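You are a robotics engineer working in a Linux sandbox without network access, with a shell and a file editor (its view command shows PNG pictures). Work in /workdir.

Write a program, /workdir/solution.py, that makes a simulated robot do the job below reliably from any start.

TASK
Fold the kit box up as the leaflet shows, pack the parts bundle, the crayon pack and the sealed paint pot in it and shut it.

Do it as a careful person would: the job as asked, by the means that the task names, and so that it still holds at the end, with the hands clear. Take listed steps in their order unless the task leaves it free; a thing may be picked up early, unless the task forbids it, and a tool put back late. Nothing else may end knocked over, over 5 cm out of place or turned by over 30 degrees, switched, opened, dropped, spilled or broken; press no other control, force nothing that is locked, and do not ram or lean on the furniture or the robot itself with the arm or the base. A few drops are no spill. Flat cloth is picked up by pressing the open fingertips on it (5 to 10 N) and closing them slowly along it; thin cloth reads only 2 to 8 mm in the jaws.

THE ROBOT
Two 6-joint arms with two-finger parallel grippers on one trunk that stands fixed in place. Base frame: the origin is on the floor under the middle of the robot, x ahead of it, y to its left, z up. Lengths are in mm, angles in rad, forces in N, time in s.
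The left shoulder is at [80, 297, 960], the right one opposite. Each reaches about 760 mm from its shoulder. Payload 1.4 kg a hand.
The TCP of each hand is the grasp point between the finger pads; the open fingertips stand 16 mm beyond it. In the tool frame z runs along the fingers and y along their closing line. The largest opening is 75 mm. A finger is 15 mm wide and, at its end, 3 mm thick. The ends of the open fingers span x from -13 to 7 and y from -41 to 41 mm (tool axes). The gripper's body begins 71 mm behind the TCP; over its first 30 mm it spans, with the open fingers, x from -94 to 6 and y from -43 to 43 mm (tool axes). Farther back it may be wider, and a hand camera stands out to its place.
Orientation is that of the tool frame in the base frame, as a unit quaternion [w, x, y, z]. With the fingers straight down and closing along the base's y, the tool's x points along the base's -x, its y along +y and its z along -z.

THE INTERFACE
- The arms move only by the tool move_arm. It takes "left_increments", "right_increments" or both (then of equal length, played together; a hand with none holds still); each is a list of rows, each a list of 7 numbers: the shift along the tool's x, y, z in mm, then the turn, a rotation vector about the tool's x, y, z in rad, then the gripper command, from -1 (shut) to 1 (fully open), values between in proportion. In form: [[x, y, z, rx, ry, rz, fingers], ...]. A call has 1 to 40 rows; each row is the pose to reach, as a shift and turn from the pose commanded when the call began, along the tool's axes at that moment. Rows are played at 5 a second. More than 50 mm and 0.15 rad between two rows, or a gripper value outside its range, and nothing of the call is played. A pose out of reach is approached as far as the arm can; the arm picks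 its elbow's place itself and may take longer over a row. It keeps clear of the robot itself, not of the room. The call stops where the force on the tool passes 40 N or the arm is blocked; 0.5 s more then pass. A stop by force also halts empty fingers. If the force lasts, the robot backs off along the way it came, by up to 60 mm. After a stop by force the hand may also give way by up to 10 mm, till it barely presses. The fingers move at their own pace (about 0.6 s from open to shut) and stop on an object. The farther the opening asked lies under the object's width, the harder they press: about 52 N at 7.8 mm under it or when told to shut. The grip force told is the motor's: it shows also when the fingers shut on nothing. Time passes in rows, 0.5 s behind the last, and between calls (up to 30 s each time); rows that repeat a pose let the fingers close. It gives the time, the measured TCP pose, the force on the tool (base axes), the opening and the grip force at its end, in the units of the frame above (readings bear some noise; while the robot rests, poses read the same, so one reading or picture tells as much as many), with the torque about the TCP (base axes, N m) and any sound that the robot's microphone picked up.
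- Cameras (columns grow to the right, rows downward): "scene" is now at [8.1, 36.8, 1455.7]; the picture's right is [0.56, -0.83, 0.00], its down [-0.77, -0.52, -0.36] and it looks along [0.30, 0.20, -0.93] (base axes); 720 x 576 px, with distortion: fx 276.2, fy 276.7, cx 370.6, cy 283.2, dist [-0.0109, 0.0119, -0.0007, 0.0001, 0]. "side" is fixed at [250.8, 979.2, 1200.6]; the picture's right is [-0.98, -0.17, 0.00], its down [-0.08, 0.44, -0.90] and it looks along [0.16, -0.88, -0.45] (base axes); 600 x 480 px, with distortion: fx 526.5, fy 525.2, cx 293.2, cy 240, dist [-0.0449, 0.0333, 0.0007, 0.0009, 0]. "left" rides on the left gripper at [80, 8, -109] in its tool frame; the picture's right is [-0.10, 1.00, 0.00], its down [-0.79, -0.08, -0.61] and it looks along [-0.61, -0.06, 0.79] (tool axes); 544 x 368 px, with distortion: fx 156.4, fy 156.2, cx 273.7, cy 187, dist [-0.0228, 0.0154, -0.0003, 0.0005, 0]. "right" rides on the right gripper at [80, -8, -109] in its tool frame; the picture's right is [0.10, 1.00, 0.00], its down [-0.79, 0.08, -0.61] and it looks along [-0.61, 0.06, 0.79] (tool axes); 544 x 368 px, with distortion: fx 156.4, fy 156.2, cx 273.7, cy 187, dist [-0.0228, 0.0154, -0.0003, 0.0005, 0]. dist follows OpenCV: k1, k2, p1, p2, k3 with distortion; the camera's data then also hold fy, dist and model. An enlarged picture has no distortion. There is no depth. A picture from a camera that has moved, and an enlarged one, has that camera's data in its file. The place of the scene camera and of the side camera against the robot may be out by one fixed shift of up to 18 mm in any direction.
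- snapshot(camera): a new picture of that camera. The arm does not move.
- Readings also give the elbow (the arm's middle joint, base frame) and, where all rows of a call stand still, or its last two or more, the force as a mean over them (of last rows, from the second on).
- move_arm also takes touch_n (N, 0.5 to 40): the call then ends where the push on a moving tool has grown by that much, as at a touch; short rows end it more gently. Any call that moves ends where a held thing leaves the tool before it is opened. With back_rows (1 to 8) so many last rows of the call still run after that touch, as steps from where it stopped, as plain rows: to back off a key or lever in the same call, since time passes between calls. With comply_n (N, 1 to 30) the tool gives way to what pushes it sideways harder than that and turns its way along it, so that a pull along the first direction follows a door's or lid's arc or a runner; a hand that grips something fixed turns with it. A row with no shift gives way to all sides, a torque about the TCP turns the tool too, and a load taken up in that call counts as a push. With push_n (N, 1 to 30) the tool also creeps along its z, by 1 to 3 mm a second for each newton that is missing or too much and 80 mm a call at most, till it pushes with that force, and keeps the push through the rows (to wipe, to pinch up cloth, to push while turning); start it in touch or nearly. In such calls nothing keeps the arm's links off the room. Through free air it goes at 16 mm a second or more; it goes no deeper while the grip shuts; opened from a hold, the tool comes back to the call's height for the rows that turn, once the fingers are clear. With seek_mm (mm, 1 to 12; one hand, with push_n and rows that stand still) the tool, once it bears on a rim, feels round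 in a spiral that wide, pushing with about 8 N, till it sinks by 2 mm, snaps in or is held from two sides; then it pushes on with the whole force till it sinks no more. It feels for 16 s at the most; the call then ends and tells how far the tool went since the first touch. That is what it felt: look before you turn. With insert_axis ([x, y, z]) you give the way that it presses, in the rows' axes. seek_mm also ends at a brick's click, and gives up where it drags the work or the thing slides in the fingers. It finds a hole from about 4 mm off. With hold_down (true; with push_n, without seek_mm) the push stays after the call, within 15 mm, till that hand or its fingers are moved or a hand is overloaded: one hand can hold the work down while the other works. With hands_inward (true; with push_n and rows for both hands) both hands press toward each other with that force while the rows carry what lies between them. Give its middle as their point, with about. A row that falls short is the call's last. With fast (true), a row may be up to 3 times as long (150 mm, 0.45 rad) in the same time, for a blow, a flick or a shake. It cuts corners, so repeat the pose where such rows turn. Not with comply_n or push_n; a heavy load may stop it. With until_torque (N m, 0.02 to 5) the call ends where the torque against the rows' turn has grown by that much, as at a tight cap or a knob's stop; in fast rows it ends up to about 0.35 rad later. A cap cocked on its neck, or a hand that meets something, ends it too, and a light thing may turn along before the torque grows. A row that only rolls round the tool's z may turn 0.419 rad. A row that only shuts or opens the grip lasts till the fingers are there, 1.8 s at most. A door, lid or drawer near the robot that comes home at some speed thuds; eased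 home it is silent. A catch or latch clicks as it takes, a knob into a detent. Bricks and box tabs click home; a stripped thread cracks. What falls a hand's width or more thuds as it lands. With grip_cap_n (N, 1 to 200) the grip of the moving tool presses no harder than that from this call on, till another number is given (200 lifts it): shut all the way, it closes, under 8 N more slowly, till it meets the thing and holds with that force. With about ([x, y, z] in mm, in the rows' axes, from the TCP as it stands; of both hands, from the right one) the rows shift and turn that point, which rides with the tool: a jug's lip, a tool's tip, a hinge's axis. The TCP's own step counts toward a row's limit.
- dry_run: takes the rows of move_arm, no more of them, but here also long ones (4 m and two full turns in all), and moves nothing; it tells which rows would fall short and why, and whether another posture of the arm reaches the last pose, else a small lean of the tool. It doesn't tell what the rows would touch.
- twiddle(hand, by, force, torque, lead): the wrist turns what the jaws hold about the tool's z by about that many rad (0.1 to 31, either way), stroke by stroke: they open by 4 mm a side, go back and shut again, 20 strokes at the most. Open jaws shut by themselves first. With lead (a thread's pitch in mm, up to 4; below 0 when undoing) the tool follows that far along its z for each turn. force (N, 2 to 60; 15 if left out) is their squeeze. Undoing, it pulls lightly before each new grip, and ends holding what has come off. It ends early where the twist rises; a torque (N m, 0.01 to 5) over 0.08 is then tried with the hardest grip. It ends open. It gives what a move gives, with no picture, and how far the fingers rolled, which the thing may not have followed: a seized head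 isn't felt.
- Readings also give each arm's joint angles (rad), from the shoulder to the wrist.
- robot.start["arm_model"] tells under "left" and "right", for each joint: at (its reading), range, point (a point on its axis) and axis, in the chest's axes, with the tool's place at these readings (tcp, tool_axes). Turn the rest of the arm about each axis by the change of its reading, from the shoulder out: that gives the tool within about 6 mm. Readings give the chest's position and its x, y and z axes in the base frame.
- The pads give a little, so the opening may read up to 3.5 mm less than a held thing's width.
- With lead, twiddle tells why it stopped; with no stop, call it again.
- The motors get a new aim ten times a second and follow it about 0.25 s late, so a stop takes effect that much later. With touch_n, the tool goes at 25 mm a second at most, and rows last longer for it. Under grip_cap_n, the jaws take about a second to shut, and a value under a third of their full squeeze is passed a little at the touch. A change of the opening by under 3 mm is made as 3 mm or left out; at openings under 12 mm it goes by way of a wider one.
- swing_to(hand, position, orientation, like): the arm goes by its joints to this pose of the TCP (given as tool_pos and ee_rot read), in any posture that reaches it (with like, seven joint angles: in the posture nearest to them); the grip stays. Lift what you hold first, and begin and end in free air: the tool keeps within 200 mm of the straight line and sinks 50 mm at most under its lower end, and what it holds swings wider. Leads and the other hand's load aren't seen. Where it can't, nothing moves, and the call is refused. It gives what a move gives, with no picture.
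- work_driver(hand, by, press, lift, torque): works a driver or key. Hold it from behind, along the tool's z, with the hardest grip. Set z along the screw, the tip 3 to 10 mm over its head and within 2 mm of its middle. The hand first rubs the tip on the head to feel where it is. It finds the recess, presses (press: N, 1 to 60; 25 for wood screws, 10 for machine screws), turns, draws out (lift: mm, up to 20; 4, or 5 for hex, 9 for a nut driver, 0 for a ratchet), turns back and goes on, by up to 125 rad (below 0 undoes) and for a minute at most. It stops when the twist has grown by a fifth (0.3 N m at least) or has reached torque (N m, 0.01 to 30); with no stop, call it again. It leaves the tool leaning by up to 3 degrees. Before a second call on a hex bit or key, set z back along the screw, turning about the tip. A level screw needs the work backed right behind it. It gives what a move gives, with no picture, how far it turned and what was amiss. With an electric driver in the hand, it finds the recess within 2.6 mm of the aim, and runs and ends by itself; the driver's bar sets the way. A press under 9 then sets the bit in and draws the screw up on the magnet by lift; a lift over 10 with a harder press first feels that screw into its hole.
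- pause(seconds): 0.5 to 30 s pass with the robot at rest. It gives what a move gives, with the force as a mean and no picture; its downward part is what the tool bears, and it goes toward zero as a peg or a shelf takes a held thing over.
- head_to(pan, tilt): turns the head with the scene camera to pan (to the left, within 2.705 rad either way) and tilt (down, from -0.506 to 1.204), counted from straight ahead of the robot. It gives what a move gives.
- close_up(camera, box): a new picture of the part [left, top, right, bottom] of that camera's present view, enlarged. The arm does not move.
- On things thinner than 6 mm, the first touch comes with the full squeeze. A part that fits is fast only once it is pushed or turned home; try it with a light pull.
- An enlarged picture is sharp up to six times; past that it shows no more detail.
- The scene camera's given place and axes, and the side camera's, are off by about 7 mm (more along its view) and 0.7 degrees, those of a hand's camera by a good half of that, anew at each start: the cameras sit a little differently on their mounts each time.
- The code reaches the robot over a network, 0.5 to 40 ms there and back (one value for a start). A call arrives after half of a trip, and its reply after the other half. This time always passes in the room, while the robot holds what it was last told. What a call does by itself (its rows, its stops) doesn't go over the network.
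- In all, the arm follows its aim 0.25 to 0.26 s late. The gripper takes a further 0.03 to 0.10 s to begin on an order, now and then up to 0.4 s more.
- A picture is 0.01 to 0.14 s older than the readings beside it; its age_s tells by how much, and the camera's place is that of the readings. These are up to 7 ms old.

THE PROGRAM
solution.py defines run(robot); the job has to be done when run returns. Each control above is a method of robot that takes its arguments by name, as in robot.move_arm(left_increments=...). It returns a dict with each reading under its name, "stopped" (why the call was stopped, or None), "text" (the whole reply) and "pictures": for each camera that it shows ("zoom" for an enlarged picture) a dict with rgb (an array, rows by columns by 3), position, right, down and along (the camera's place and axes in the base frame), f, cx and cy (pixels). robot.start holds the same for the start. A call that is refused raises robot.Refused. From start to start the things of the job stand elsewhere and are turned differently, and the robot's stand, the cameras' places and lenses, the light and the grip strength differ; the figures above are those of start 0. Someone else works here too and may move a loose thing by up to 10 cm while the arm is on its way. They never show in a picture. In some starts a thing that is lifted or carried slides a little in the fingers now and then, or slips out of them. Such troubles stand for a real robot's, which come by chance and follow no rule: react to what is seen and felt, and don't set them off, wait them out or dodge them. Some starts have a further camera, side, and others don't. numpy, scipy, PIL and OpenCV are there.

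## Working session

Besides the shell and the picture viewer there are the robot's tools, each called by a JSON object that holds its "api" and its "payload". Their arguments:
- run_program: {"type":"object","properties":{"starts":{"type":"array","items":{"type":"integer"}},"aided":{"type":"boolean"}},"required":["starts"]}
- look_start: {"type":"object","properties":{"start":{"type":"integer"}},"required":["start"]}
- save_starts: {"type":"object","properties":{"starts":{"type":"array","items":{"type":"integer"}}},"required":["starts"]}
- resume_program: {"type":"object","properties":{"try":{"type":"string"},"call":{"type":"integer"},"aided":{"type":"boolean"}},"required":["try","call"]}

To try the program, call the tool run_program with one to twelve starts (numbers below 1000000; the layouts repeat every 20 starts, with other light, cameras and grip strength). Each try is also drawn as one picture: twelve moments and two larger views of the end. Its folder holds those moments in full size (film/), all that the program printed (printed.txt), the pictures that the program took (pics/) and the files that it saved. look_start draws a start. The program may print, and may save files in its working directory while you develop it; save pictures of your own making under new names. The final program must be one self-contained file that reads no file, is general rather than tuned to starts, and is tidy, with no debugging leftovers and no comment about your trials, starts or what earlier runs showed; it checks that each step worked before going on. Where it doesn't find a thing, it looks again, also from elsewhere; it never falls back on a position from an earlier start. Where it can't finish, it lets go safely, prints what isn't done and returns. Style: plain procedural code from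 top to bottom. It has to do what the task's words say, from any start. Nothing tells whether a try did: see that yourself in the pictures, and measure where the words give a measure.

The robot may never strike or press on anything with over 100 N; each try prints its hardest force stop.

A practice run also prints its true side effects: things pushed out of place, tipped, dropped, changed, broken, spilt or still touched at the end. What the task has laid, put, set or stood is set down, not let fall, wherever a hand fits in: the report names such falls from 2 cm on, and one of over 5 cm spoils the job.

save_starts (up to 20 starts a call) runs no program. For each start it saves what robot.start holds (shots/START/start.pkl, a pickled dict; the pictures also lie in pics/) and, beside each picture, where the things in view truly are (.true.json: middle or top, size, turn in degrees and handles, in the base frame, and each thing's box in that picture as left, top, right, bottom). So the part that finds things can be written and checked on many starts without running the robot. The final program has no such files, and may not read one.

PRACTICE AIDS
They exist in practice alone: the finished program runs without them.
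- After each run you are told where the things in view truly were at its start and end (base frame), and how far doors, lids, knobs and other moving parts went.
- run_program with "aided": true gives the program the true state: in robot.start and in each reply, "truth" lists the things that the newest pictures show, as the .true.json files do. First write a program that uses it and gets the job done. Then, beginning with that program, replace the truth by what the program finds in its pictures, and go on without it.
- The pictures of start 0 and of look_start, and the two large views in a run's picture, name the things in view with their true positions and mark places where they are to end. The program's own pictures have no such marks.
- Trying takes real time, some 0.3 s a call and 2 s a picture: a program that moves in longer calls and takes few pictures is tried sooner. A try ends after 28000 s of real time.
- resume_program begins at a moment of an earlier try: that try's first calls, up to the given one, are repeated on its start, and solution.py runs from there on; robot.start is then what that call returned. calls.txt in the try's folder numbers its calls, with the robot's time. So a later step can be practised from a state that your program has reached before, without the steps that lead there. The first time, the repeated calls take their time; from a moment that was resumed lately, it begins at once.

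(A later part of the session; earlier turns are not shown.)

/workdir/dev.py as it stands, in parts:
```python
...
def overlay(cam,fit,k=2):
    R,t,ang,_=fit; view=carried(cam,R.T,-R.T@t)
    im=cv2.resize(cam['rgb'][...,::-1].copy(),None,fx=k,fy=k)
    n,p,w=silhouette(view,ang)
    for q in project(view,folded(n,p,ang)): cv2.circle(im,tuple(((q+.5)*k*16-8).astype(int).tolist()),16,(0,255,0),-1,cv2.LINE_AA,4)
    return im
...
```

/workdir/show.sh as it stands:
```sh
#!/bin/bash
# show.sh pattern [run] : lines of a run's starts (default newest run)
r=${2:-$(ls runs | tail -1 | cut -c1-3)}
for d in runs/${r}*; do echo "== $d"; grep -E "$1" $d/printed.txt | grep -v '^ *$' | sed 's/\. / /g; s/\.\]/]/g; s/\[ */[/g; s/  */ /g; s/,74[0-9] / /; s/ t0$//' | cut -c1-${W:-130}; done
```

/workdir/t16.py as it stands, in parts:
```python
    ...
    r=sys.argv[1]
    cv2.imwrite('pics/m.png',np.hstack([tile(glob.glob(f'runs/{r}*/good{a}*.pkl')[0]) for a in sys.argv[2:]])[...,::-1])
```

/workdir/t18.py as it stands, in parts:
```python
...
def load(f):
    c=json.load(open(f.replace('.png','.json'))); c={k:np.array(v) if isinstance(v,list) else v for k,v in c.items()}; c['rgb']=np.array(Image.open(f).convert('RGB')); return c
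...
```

{"api": "run_program", "payload": {"starts": [110,111,112,113], "aided": true}}

```text
start 110: the program ran to its end; ended at 622 s after 352 calls; force stops 0; side effects: none; picture: runs/159_start110/film.png
truly, at the start (base frame, mm): kit box middle [404.0, 273.0, 741.0], turned 20.0 degrees; parts bundle middle [659.0, 115.0, 755.0], turned -43.0 degrees; kit box inside top [403.0, 275.0, 743.0], turned 20.0 degrees; crayon pack middle [604.0, 57.0, 755.0], turned -43.0 degrees; sealed paint pot middle [549.0, -1.0, 759.0], turned -43.0 degrees; kit box left side middle [298.0, 235.0, 741.0], turned to 0.0 degrees (shut 90.0, open 0.0); kit box left back ear middle [265.0, 329.0, 741.0], turned to 0.0 degrees (shut 90.0, open 0.0); kit box left front ear middle [332.0, 140.0, 741.0], turned to 0.0 degrees (shut 90.0, open 0.0); kit box back wall middle [370.0, 368.0, 741.0], turned to -0.0 degrees (shut 90.0, open 0.0); kit box front wall middle [437.0, 179.0, 741.0], turned to -0.0 degrees (shut 90.0, open 0.0); kit box wall top middle [445.0, 158.0, 741.0], turned to 0.0 degrees (shut 90.0, open 0.0); kit box inner wall middle [452.0, 138.0, 741.0], turned to 0.0 degrees (shut 90.0, open 0.0); kit box right side middle [510.0, 311.0, 741.0], turned to 0.0 degrees (shut 90.0, open 0.0); kit box left lid wing middle [240.0, 425.0, 741.0], turned to 0.0 degrees (shut 90.0, open 0.0); kit box right back ear middle [476.0, 404.0, 741.0], turned to 0.0 degrees (shut 90.0, open 0.0); kit box right front ear middle [543.0, 216.0, 741.0], turned to 0.0 degrees (shut 90.0, open 0.0)
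truly, at the end (base frame, mm): kit box middle [421.0, 195.0, 742.0], turned 37.0 degrees; parts bundle middle [659.0, 115.0, 755.0], turned -43.0 degrees; kit box inside top [420.0, 196.0, 743.0], turned 37.0 degrees; crayon pack middle [604.0, 57.0, 755.0], turned -43.0 degrees; sealed paint pot middle [550.0, -1.0, 759.0], turned -43.0 degrees; kit box lid flap middle [249.0, 423.0, 742.0], turned to 1.2 degrees (shut 90.0, open 0.0); kit box lid middle [303.0, 351.0, 741.0], turned to 0.0 degrees (shut 90.0, open 0.0); kit box left lid wing middle [219.0, 291.0, 742.0], turned to 0.1 degrees (shut 90.0, open 0.0); kit box right lid wing middle [384.0, 415.0, 742.0], turned to 1.2 degrees (shut 90.0, open 0.0); kit box left back ear middle [282.0, 215.0, 759.0], turned to -8.5 degrees (shut 90.0, open 0.0); kit box back wall middle [360.0, 275.0, 742.0], turned to -0.0 degrees (shut 90.0, open 0.0)
truly, parts that move: kit box left side turns from 90 (shut) to 0 (open) degrees: 0 at the start, 0 to 145.8 on the way, 84.7 at the end; kit box left back ear turns from 90 (shut) to 0 (open) degrees: 0 at the start, -23 to 0.3 on the way, -8.5 at the end; kit box left front ear turns from 90 (shut) to 0 (open) degrees: 0 at the start, -22.6 to 140.6 on the way, 82.8 at the end; kit box back wall turns from 90 (shut) to 0 (open) degrees: -0 at the start, -0.1 to 14.8 on the way, -0 at the end; kit box front wall turns from 90 (shut) to 0 (open) degrees: -0 at the start, -0 to 91.4 on the way, 52.7 at the end; kit box wall top turns from 90 (shut) to 0 (open) degrees: 0 at the start, -0.1 to 98.5 on the way, 58 at the end; kit box inner wall turns from 90 (shut) to 0 (open) degrees: 0 at the start, 0 to 113.7 on the way, 59.9 at the end; kit box right side turns from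 90 (shut) to 0 (open) degrees: 0 at the start, 0 to 152.7 on the way, 87.6 at the end
folding the box, packing the goods, shutting the box (the wall's top does not fold over the ears).

start 111: the program ran to its end; ended at 1087 s after 565 calls; force stops 3, the hardest at 40 N; side effects: none; picture: runs/159_start111/film.png
truly, at the start (base frame, mm): kit box middle [336.0, 211.0, 741.0], turned 39.0 degrees; parts bundle middle [656.0, -19.0, 755.0], turned -85.0 degrees; kit box inside top [335.0, 212.0, 743.0], turned 39.0 degrees; crayon pack middle [577.0, -25.0, 755.0], turned -85.0 degrees; sealed paint pot middle [497.0, -31.0, 759.0], turned -85.0 degrees; kit box right side middle [424.0, 281.0, 741.0], turned to 0.0 degrees (shut 90.0, open 0.0); kit box back wall middle [273.0, 289.0, 741.0], turned to -0.0 degrees (shut 90.0, open 0.0); kit box front wall middle [399.0, 133.0, 741.0], turned to -0.0 degrees (shut 90.0, open 0.0); kit box right back ear middle [361.0, 359.0, 741.0], turned to 0.0 degrees (shut 90.0, open 0.0); kit box right front ear middle [487.0, 203.0, 741.0], turned to 0.0 degrees (shut 90.0, open 0.0); kit box wall top middle [413.0, 116.0, 741.0], turned to 0.0 degrees (shut 90.0, open 0.0); kit box left side middle [248.0, 140.0, 741.0], turned to 0.0 degrees (shut 90.0, open 0.0); box leaflet middle [543.0, 375.0, 873.0], turned -44.0 degrees; kit box left front ear middle [312.0, 62.0, 741.0], turned to 0.0 degrees (shut 90.0, open 0.0); kit box inner wall middle [426.0, 99.0, 741.0], turned to 0.0 degrees (shut 90.0, open 0.0); kit box left back ear middle [186.0, 218.0, 741.0], turned to 0.0 degrees (shut 90.0, open 0.0)
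truly, at the end (base frame, mm): kit box middle [399.0, 130.0, 741.0], turned 20.0 degrees; parts bundle middle [415.0, 171.0, 751.0], turned -159.0 degrees; kit box inside top [398.0, 132.0, 743.0], turned 20.0 degrees; crayon pack middle [431.0, 108.0, 751.0], turned -160.0 degrees; sealed paint pot middle [361.0, 118.0, 755.0], turned -95.0 degrees
truly, parts that move: kit box right side turns from 90 (shut) to 0 (open) degrees: 0 at the start, 0 to 152.3 on the way, 89.7 at the end; kit box back wall turns from 90 (shut) to 0 (open) degrees: -0 at the start, -0.3 to 90.9 on the way, 86.3 at the end; kit box front wall turns from 90 (shut) to 0 (open) degrees: -0 at the start, -0.7 to 91.4 on the way, 89.2 at the end; kit box right back ear turns from 90 (shut) to 0 (open) degrees: 0 at the start, -43.9 to 164.3 on the way, 89.3 at the end; kit box right front ear turns from 90 (shut) to 0 (open) degrees: 0 at the start, -43.4 to 144.9 on the way, 89.5 at the end; kit box wall top turns from 90 (shut) to 0 (open) degrees: 0 at the start, 0 to 98.2 on the way, 83 at the end; kit box left side turns from 90 (shut) to 0 (open) degrees: 0 at the start, 0 to 144.2 on the way, 89.6 at the end; kit box left front ear turns from 90 (shut) to 0 (open) degrees: 0 at the start, -18.4 to 141 on the way, 89.4 at the end
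 RS=90 LFE=89 RFE=90 FW=89 WT=83 IW=96 LBE=89 RBE=89 BW=86 LID=96 LW=92 RW=91 FL=83 box 399,130 20

start 112: the program ran to its end; ended at 1200 s after 594 calls; force stops 0; side effects: none; picture: runs/159_start112/film.png
truly, at the start (base frame, mm): kit box middle [363.0, 231.0, 741.0], turned 13.0 degrees; parts bundle middle [544.0, -62.0, 755.0], turned 130.0 degrees; kit box inside top [363.0, 233.0, 743.0], turned 13.0 degrees; crayon pack middle [605.0, -11.0, 755.0], turned 130.0 degrees; sealed paint pot middle [666.0, 41.0, 759.0], turned 130.0 degrees; kit box left side middle [253.0, 207.0, 741.0], turned to 0.0 degrees (shut 90.0, open 0.0); kit box front wall middle [385.0, 133.0, 741.0], turned to -0.0 degrees (shut 90.0, open 0.0); kit box back wall middle [342.0, 329.0, 741.0], turned to -0.0 degrees (shut 90.0, open 0.0); kit box left back ear middle [232.0, 304.0, 741.0], turned to 0.0 degrees (shut 90.0, open 0.0); kit box left front ear middle [276.0, 108.0, 741.0], turned to 0.0 degrees (shut 90.0, open 0.0); kit box wall top middle [390.0, 112.0, 741.0], turned to 0.0 degrees (shut 90.0, open 0.0); kit box inner wall middle [394.0, 91.0, 741.0], turned to 0.0 degrees (shut 90.0, open 0.0); kit box right side middle [473.0, 255.0, 741.0], turned to 0.0 degrees (shut 90.0, open 0.0); kit box right back ear middle [451.0, 352.0, 741.0], turned to 0.0 degrees (shut 90.0, open 0.0); kit box right front ear middle [495.0, 157.0, 741.0], turned to 0.0 degrees (shut 90.0, open 0.0); kit box lid middle [321.0, 422.0, 741.0], turned to 0.0 degrees (shut 90.0, open 0.0)
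truly, at the end (base frame, mm): kit box middle [422.0, 152.0, 741.0], turned 49.0 degrees; parts bundle middle [544.0, -62.0, 755.0], turned 130.0 degrees; kit box inside top [420.0, 153.0, 743.0], turned 49.0 degrees; crayon pack middle [605.0, -11.0, 755.0], turned 130.0 degrees; sealed paint pot middle [666.0, 41.0, 759.0], turned 130.0 degrees; kit box lid flap middle [260.0, 293.0, 882.0], turned to 61.9 degrees (shut 90.0, open 0.0); kit box right lid wing middle [360.0, 323.0, 823.0], turned to 93.6 degrees (shut 90.0, open 0.0); kit box lid middle [296.0, 262.0, 812.0], turned to 25.7 degrees (shut 90.0, open 0.0); kit box left lid wing middle [243.0, 190.0, 823.0], turned to 92.6 degrees (shut 90.0, open 0.0)
truly, parts that move: kit box left side turns from 90 (shut) to 0 (open) degrees: 0 at the start, 0 to 146.7 on the way, 88.8 at the end; kit box front wall turns from 90 (shut) to 0 (open) degrees: -0 at the start, -0 to 91.4 on the way, 89.2 at the end; kit box back wall turns from 90 (shut) to 0 (open) degrees: -0 at the start, -0.6 to 90.9 on the way, 21.8 at the end; kit box left back ear turns from 90 (shut) to 0 (open) degrees: 0 at the start, -25.6 to 165 on the way, 95.6 at the end; kit box left front ear turns from 90 (shut) to 0 (open) degrees: 0 at the start, -25.1 to 156.6 on the way, 89.4 at the end; kit box wall top turns from 90 (shut) to 0 (open) degrees: 0 at the start, 0 to 98.8 on the way, 86.3 at the end; kit box inner wall turns from 90 (shut) to 0 (open) degrees: 0 at the start, 0 to 110.3 on the way, 92.6 at the end; kit box right side turns from 90 (shut) to 0 (open) degrees: 0 at the start, 0 to 153.1 on the way, 89.8 at the end
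2 box 422,152 49
Not done: packing the goods, shutting the box (not all the goods are in the box).

start 113: the program ran to its end; ended at 633 s after 359 calls; force stops 0; side effects: none; picture: runs/159_start113/film.png
truly, at the start (base frame, mm): kit box middle [333.0, 202.0, 741.0], turned 69.0 degrees; parts bundle middle [655.0, -74.0, 755.0], turned -141.0 degrees; kit box inside top [332.0, 203.0, 743.0], turned 69.0 degrees; crayon pack middle [605.0, -11.0, 755.0], turned -141.0 degrees; sealed paint pot middle [555.0, 51.0, 759.0], turned -141.0 degrees; kit box left front ear middle [388.0, 61.0, 741.0], turned to 0.0 degrees (shut 90.0, open 0.0); kit box left side middle [293.0, 97.0, 741.0], turned to 0.0 degrees (shut 90.0, open 0.0); kit box back wall middle [239.0, 237.0, 741.0], turned to -0.0 degrees (shut 90.0, open 0.0); kit box left back ear middle [201.0, 132.0, 741.0], turned to 0.0 degrees (shut 90.0, open 0.0); kit box front wall middle [427.0, 167.0, 741.0], turned to -0.0 degrees (shut 90.0, open 0.0); kit box wall top middle [447.0, 159.0, 741.0], turned to 0.0 degrees (shut 90.0, open 0.0); kit box right side middle [373.0, 307.0, 741.0], turned to 0.0 degrees (shut 90.0, open 0.0); kit box right back ear middle [280.0, 342.0, 741.0], turned to 0.0 degrees (shut 90.0, open 0.0); kit box inner wall middle [468.0, 151.0, 741.0], turned to 0.0 degrees (shut 90.0, open 0.0); kit box lid middle [151.0, 271.0, 741.0], turned to 0.0 degrees (shut 90.0, open 0.0); kit box left lid wing middle [112.0, 175.0, 741.0], turned to 0.0 degrees (shut 90.0, open 0.0)
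truly, at the end (base frame, mm): kit box middle [412.0, 153.0, 742.0], turned 20.0 degrees; parts bundle middle [663.0, -78.0, 755.0], turned -142.0 degrees; kit box inside top [412.0, 155.0, 743.0], turned 20.0 degrees; crayon pack middle [614.0, -15.0, 755.0], turned -142.0 degrees; sealed paint pot middle [564.0, 48.0, 759.0], turned -142.0 degrees; kit box lid flap middle [316.0, 422.0, 742.0], turned to 1.2 degrees (shut 90.0, open 0.0); kit box left lid wing middle [248.0, 305.0, 742.0], turned to 0.2 degrees (shut 90.0, open 0.0); kit box lid middle [346.0, 337.0, 741.0], turned to 0.0 degrees (shut 90.0, open 0.0); kit box right lid wing middle [443.0, 374.0, 742.0], turned to 1.2 degrees (shut 90.0, open 0.0); kit box left back ear middle [287.0, 214.0, 759.0], turned to -5.1 degrees (shut 90.0, open 0.0)
truly, parts that move: kit box left front ear turns from 90 (shut) to 0 (open) degrees: 0 at the start, -17.5 to 151.5 on the way, 87.2 at the end; kit box left side turns from 90 (shut) to 0 (open) degrees: 0 at the start, 0 to 143.8 on the way, 83.6 at the end; kit box back wall turns from 90 (shut) to 0 (open) degrees: -0 at the start, -0.6 to 14.7 on the way, -0 at the end; kit box left back ear turns from 90 (shut) to 0 (open) degrees: 0 at the start, -17.8 to 0.5 on the way, -5.1 at the end; kit box front wall turns from 90 (shut) to 0 (open) degrees: -0 at the start, -0 to 91.3 on the way, 52.7 at the end; kit box wall top turns from 90 (shut) to 0 (open) degrees: 0 at the start, 0 to 98.9 on the way, 58.3 at the end; kit box right side turns from 90 (shut) to 0 (open) degrees: 0 at the start, 0 to 151 on the way, 86.8 at the end; kit box right back ear turns from 90 (shut) to 0 (open) degrees: 0 at the start, -39.4 to 0.1 on the way, -13.4 at the end
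folding the box, packing the goods, shutting the box (the wall's top does not fold over the ears).
```

```bash
cd /workdir && W=150 ./show.sh 'FAIL|Not done|Error|END|KEEP (front|up|wings|flap|pack|shut)|SOUND|again|  ! [^s]'
```

```text
== runs/159_start110
FAIL fold_ear ('left', 'front') the box is not to be seen
 again [-0.7 3.2 -0.8] 81 -0.11657214784310678
 ! [15 -79 33] [1 1.4 0.5 0.8 2.1 0.1] [389.7 215.8 740.2]
FAIL fold_front () the right hand can't reach its work
 again [1.7 2.3 0 ] 56 -0.259310308906612
FAIL fold_front () the wall's top does not fold over the ears
 again [0.2 1.9 -0.5] 71 -0.005205111791163378
FAIL fold_front () the wall's top does not fold over the ears
 again [-0.9 1.1 -0.6] 85 -0.15655206959950002
FAIL fold_front () the wall's top does not fold over the ears
Not done: folding the box, packing the goods, shutting the box (the wall's top does not fold over the ears).
== runs/159_start111
FAIL fold_front () the box is not to be seen
 again [4.5 4.7 -1.1] 86 1.6156122243258089
 SOUND ['heard: click, click']
KEEP front call 205 t 384.1 LS=88 RS=88 LFE=89 RFE=89 FW=89 WT=85 IW=94 LBE=-6 RBE=-14 box 384,222 45
FAIL raise_back () stopped in row 19 (left hand): the force on the tool passed its limit at 40 N (the reading
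 again [11.8 -0.4 2.5] 28 3.308340711040337
FAIL raise_back () stopped in row 19 (left hand): the force on the tool passed its limit at 40 N (the reading
 again [3.4 6.2 2.3] 16 1.0311191847382233
FAIL raise_back () stopped in row 19 (left hand): the force on the tool passed its limit at 40 N (the reading
 again [4.9 2.3 2.2] 19 -0.1913402254576182
KEEP up call 303 t 580.2 LS=89 RS=90 LFE=89 RFE=90 FW=89 WT=85 IW=94 LBE=93 RBE=95 BW=38 box 442,151 43
FAIL fold_wing ('right',) the box is not to be seen
 again [-0.9 5.3 -1.1] 113 -0.2032891618846022
KEEP wings call 368 t 730.8 LS=89 RS=90 LFE=90 RFE=90 FW=89 WT=84 IW=97 LBE=94 RBE=95 BW=46 LID=24 LW=93 RW=91 FL=-6 box 442,176 51
KEEP flap call 385 t 757.5 LS=89 RS=90 LFE=90 RFE=90 FW=89 WT=84 IW=97 LBE=94 RBE=95 BW=26 LID=27 LW=93 RW=91 FL=61 box 442,176 51
FAIL pack () the box is not to be seen
 again [-1.5 3.8 -0.3] 130 -0.40472443431189403
KEEP packing call 524 t 1003.4 LS=89 RS=90 LFE=89 RFE=90 FW=89 WT=83 IW=96 LBE=94 RBE=95 BW=24 LID=26 LW=93 RW=91 FL=61 box 398,130 19
KEEP shutting call 563 t 1078.8 LS=90 RS=90 LFE=89 RFE=90 FW=89 WT=83 IW=96 LBE=89 RBE=89 BW=86 LID=96 LW=92 RW=91 FL=83 box 399,130 20
== runs/159_start112
FAIL fold_side right the right side did not come off the table
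 again [-1.1 -1.2 0.9] 205 0.055910089078995105
FAIL fold_ear ('left', 'front') the box is not to be seen
 again [3.1 -0.1 0.5] 125 -0.7490097599604087
FAIL fold_ear ('left', 'front') the left front ear does not stay in
 again [6.3 -0.2 0.2] 95 -1.0639313130917232
FAIL fold_front () the box is not to be seen
 again [1.1 3 -0.1] 146 -0.41045095225696354
 SOUND ['heard: click, click']
KEEP front call 274 t 514.5 LS=89 RS=89 LFE=89 RFE=89 FW=89 WT=88 IW=91 LBE=-10 RBE=-16 box 389,188 38
FAIL fold_ear ('left', 'back') the box is not to be seen
 again [8 1.2 -0.3] 129 0.04308915782928926
KEEP up call 326 t 628.1 LS=89 RS=90 LFE=89 RFE=89 FW=89 WT=88 IW=91 LBE=96 RBE=94 BW=40 box 404,219 25
FAIL fold_wing ('right',) the box is not to be seen
 again [-3.6 0.5 1.3] 132 -0.17524785907613372
KEEP wings call 389 t 777.5 LS=89 RS=90 LFE=90 RFE=90 FW=89 WT=87 IW=93 LBE=96 RBE=95 BW=48 LID=27 LW=93 RW=94 FL=-5 box 454,156 53
KEEP flap call 406 t 805.1 LS=89 RS=90 LFE=90 RFE=90 FW=89 WT=87 IW=94 LBE=96 RBE=95 BW=22 LID=26 LW=93 RW=94 FL=62 box 455,156 53
FAIL pack () the box is not to be seen
 again [-4.5 3.4 1.2] 174 -0.29738515996518333
FAIL the parts bundle is not to be seen
FAIL the parts bundle is not to be seen
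FAIL the parts bundle is not to be seen
FAIL the parts bundle is not to be seen
FAIL the parts bundle is not to be seen
FAIL the parts bundle is not to be seen
FAIL the parts bundle is not to be seen
FAIL the parts bundle is not to be seen
FAIL the parts bundle is not to be seen
FAIL the parts bundle is not to be seen
FAIL the parts bundle is not to be seen
FAIL the parts bundle is not to be seen
FAIL pack () not all the goods are in the box
Not done: packing the goods, shutting the box (not all the goods are in the box).
== runs/159_start113
FAIL fold_front () stopped in row 7 (right hand): the arm was blocked; the commanded pose is now the measured
 again [11 3 -1.6] 98 -1.943561223759914
FAIL fold_front () the wall's top does not fold over the ears
 again [-1.1 0.5 -0.5] 92 -0.832465409114839
FAIL fold_front () the wall's top does not fold over the ears
 again [-0.6 1.1 -0.4] 103 -0.8883525801787435
FAIL fold_front () the wall's top does not fold over the ears
Not done: folding the box, packing the goods, shutting the box (the wall's top does not fold over the ears).
```

```bash
cd /workdir && for s in 110 113 111 112; do echo "=== $s"; grep -m1 -B16 -E "FAIL fold_front .. (the right|stopped)|SOUND" runs/159_start$s/printed.txt | grep -E "^(tab|held|  ? ?!|FAIL)|SOUND" | sed 's/\. / /g; s/\.\]/]/g; s/\[ */[/g; s/  */ /g' | cut -c1-110; done; W=100 ./show.sh 'look[0-9]+ . \[-?([0-9]|1[0-9]|2[0-4])(, -?([0-9]|1[0-9]|2[0-4]))*\]'
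```

```text
=== 110
held [15 -55.3 31.5] r [19.8 -74.9 26.7] lean [-34 -19] F [-3 -3 11] w33.1 RS=89 WT=88
 ! stopped in row 20 (right hand): the held thing left the tool; the commanded []
 ! stopped in row 5 (right hand): the held thing left the tool; the commanded []
 ! stopped in row 3 (right hand): the held thing left the tool; the commanded []
tab round g4 w21.2 [21.4 -68.3 16.6] Fz7 [90.7, 98.4, 51.2] v-55.9 drop-0.75
tab w16 g22 w19.4 [21.8 -68.2 22.2] Fz5 [90.7, 97.4, 55.1] v-57.5 drop-0.03
tab w12 g28 w15.8 [24.8 -67.9 25.8] Fz6 [90.9, 80.8, 80.2] v-62.7 drop0.04
tab w8 g24 w11.2 [25.8 -68.1 30.3] Fz4 [90.8, 68.6, 104.7] v-70.9 drop0.02
tab w0 g38 w9.0 [25.7 -69.2 28.5] Fz2 [90.7, 68.7, 111.3] v-75.2 drop0.09
tab regrip g4 w14.8 [15.9 -77.8 32.7] Fz-0 [85.3, 70.3, 77.1] v-55.8 drop-7.04
tab out g54 w9.0 [15.5 -78.9 32.5] Fz-1 [88.8, 72.5, 99.2] v-69.8 drop-0.00
tab in -5 g54 w9.0 [11.7 -73.8 27.7] Fz10 [90.7, 69.4, 102.4] v-69.9 drop0.01
tab in -14 g54 w9.4 [12.1 -74.5 29 ] Fz12 [90.8, 69.1, 103.0] v-70.1 drop0.01
 ! [15 -79 33] [1 1.4 0.5 0.8 2.1 0.1] [389.7 215.8 740.2]
FAIL fold_front () the right hand can't reach its work
=== 113
held [16.4 -52.5 32.5] r [21.3 -72 27.5] lean [-35 -19] F [-3 -3 10] w33.0 WT=96
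 ! stopped in row 24 (right hand): the held thing left the tool; the commanded []
tab round g4 w20.7 [21 -69.5 21.1] Fz8 [90.8, 98.9, 48.2] v-54.5 drop-1.44
tab w16 g21 w19.0 [22 -69.4 23.7] Fz5 [90.8, 98.2, 53.9] v-57.3 drop-0.01
tab w12 g29 w15.7 [26.1 -68.2 24.6] Fz5 [90.9, 82.8, 76.9] v-61.8 drop0.02
tab w8 g14 w9.8 [26.8 -68.9 27.8] Fz2 [90.6, 73.0, 107.2] v-75.2 drop0.56
tab w0 g55 w9.2 [27.2 -70.5 27.9] Fz2 [90.7, 72.4, 107.9] v-75.3 drop0.50
tab regrip g4 w14.0 [16.5 -80.5 29.9] Fz-2 [87.3, 74.2, 85.1] v-62.0 drop-2.19
tab out g55 w9.2 [16.6 -79.7 30.6] Fz0 [89.0, 71.1, 102.2] v-70.8 drop-0.00
 ! stopped in row 7 (right hand): the arm was blocked; the commanded pose is n []
FAIL fold_front () stopped in row 7 (right hand): the arm was blocked; the commanded pose is now the measured
=== 111
held [17 -55.8 32 ] r [21.3 -75.6 27.8] lean [-41 -17] F [2 -3 10] w33.0 RS=91 WT=93
 ! stopped in row 24 (right hand): the held thing left the tool; the commanded []
tab round g7 w19.8 [16.3 -67.9 15.2] Fz9 [88.9, 91.7, 65.9] v-60.6 drop-0.06
tab w16 g24 w18.7 [17.3 -66.1 19.8] Fz6 [90.8, 84.1, 74.7] v-61.3 drop-0.04
tab w12 g25 w14.3 [22.6 -67 22.3] Fz5 [90.8, 72.0, 96.1] v-67.4 drop0.01
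tab w8 g24 w9.9 [23.1 -68.2 22.9] Fz4 [90.7, 68.9, 111.1] v-75.2 drop0.11
tab w0 g50 w9.5 [23.5 -69.4 23 ] Fz4 [90.7, 68.6, 111.4] v-75.2 drop0.08
tab regrip g4 w13.4 [18.4 -78.8 28.6] Fz-4 [87.8, 73.1, 89.1] v-63.8 drop-1.53
tab out g50 w9.9 [17.8 -79.3 29.2] Fz-0 [88.9, 71.7, 101.0] v-70.4 drop0.01
tab in -5 g44 w8.8 [9.1 -73 21.2] Fz11 [90.1, 69.0, 111.0] v-75.2 drop0.04
 SOUND ['heard: click, click']
=== 112
held [13.1 -51 27.9] r [18.4 -70.3 22.5] lean [-28 -21] F [-3 -2 10] w33.1 RS=90 RFE=96 WT=94 IW=14
tab round g13 w22.9 [11.7 -70.8 10.5] Fz6 [90.7, 98.0, 54.2] v-57.4 drop-0.04
tab w16 g29 w20.2 [14.5 -65.5 21 ] Fz5 [90.9, 87.0, 70.3] v-60.3 drop0.02
tab w12 g24 w15.7 [16.3 -67.1 21.8] Fz5 [90.9, 73.5, 93.0] v-66.3 drop0.03
tab w8 g16 w10.4 [15.7 -71 17.3] Fz2 [90.7, 72.9, 107.3] v-75.2 drop0.56
tab w0 g55 w9.5 [16.9 -69.8 21.8] Fz2 [90.7, 70.8, 109.4] v-75.3 drop0.32
tab regrip g5 w12.8 [16.3 -78 25.8] Fz-0 [88.0, 70.9, 92.6] v-64.7 drop-1.46
tab out g54 w9.2 [16.8 -78.2 26 ] Fz1 [89.3, 70.6, 105.0] v-72.3 drop0.10
tab in -5 g51 w8.5 [13.3 -75.4 22.6] Fz10 [90.7, 69.8, 110.3] v-75.3 drop0.21
tab in -14 g55 w10.1 [12.7 -75.5 21.7] Fz11 [90.7, 78.2, 102.4] v-75.3 drop1.16
 SOUND ['heard: click, click']
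== runs/159_start110
 look104 l [6] [3 6] -0.6 err [6 5] 
 look116 l [12] [3 2] -0.9 err [5 5] 
 look208 l [12] [-1 0] 0.0 err [-1 3] 
 look258 l [10] [-2 1] 0.0 err [-1 4] 
 look308 l [11] [-2 0] -0.1 err [0 4] 
== runs/159_start111
 look109 l [20, 16] [-6 0] 0.2 err [-4 5] LFE=85/82
 look127 l [13] [2 7] 0.8 err [1 11] 
 look146 l [2] [5 2] -0.5 err [-1 8] 
 look259 l [13] [-5 6] -0.9 err [1 11] 
 look274 l [2] [-4 -16] -0.2 err [-0 -17] 
 look289 l [9] [-2 9] -1.2 err [1 12] 
 look338 r [-19] [14 -2] 1.0 err [14 5] 
 look390 r [-22] [-9 -1] 0.6 err [-6 3] 
 look406 r [-20] [-8 -3] 0.3 err [-7 5] 
 look430 r [21] [1 4] 1.1 err [-6 9] 
 look471 r [17] [-7 -2] -0.4 err [-13 6] 
== runs/159_start112
 look139 l [0] [7 -2] 1.5 err [1 -4] 
 look151 l [10] [4 2] 0.1 err [1 0] 
 look187 l [23, 21] [-6 -1] 1.9 err [-6 -2] LFE=84/91
 look205 l [12] [-1 3] -1.0 err [-3 -2] 
 look217 l [9] [-4 -1] -0.8 err [-4 -3] 
 look278 l [-6] [11 -2] -1.1 err [1 -5] 
 look410 l [-9] [-2 -13] -0.3 err [-0 -18] 
 look427 l [5] [1 -13] 0.1 err [-2 -14] 
== runs/159_start113
 look215 l [24] [5 2] -0.2 err [-9 23] 
 look265 l [23] [3 0] 0.3 err [-8 22] 
 look315 l [3] [0 -1] -0.1 err [-11 22] 
```

```bash
cd /workdir && cat > v2.py <<'E'
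"v2.py run/look ... : overlays"
from dev import *
ims=[]
for a in sys.argv[1:]:
    r,n=a.split('/'); L=pickle.load(open(glob.glob(f'runs/{r}*/look{int(n):03d}.pkl')[0],'rb'))
    b=max(L['fits'],key=lambda f:f[3]); im=cv2.resize(overlay(L['cam'],b,2),(500,338),interpolation=cv2.INTER_AREA)
    cv2.putText(im,f'{a} {b[3]}',(5,330),0,.5,(0,0,255),1); ims.append(im)
ims+=[0*ims[0]]*(len(ims)%2)
cv2.imwrite('pics/m.png',np.vstack([np.hstack(ims[i:i+2]) for i in range(0,len(ims),2)]))
E
python3 v2.py 159_start112/139 159_start111/146 159_start112/278 159_start111/338 159_start112/410 159_start110/104
```

```text
(no output)
```

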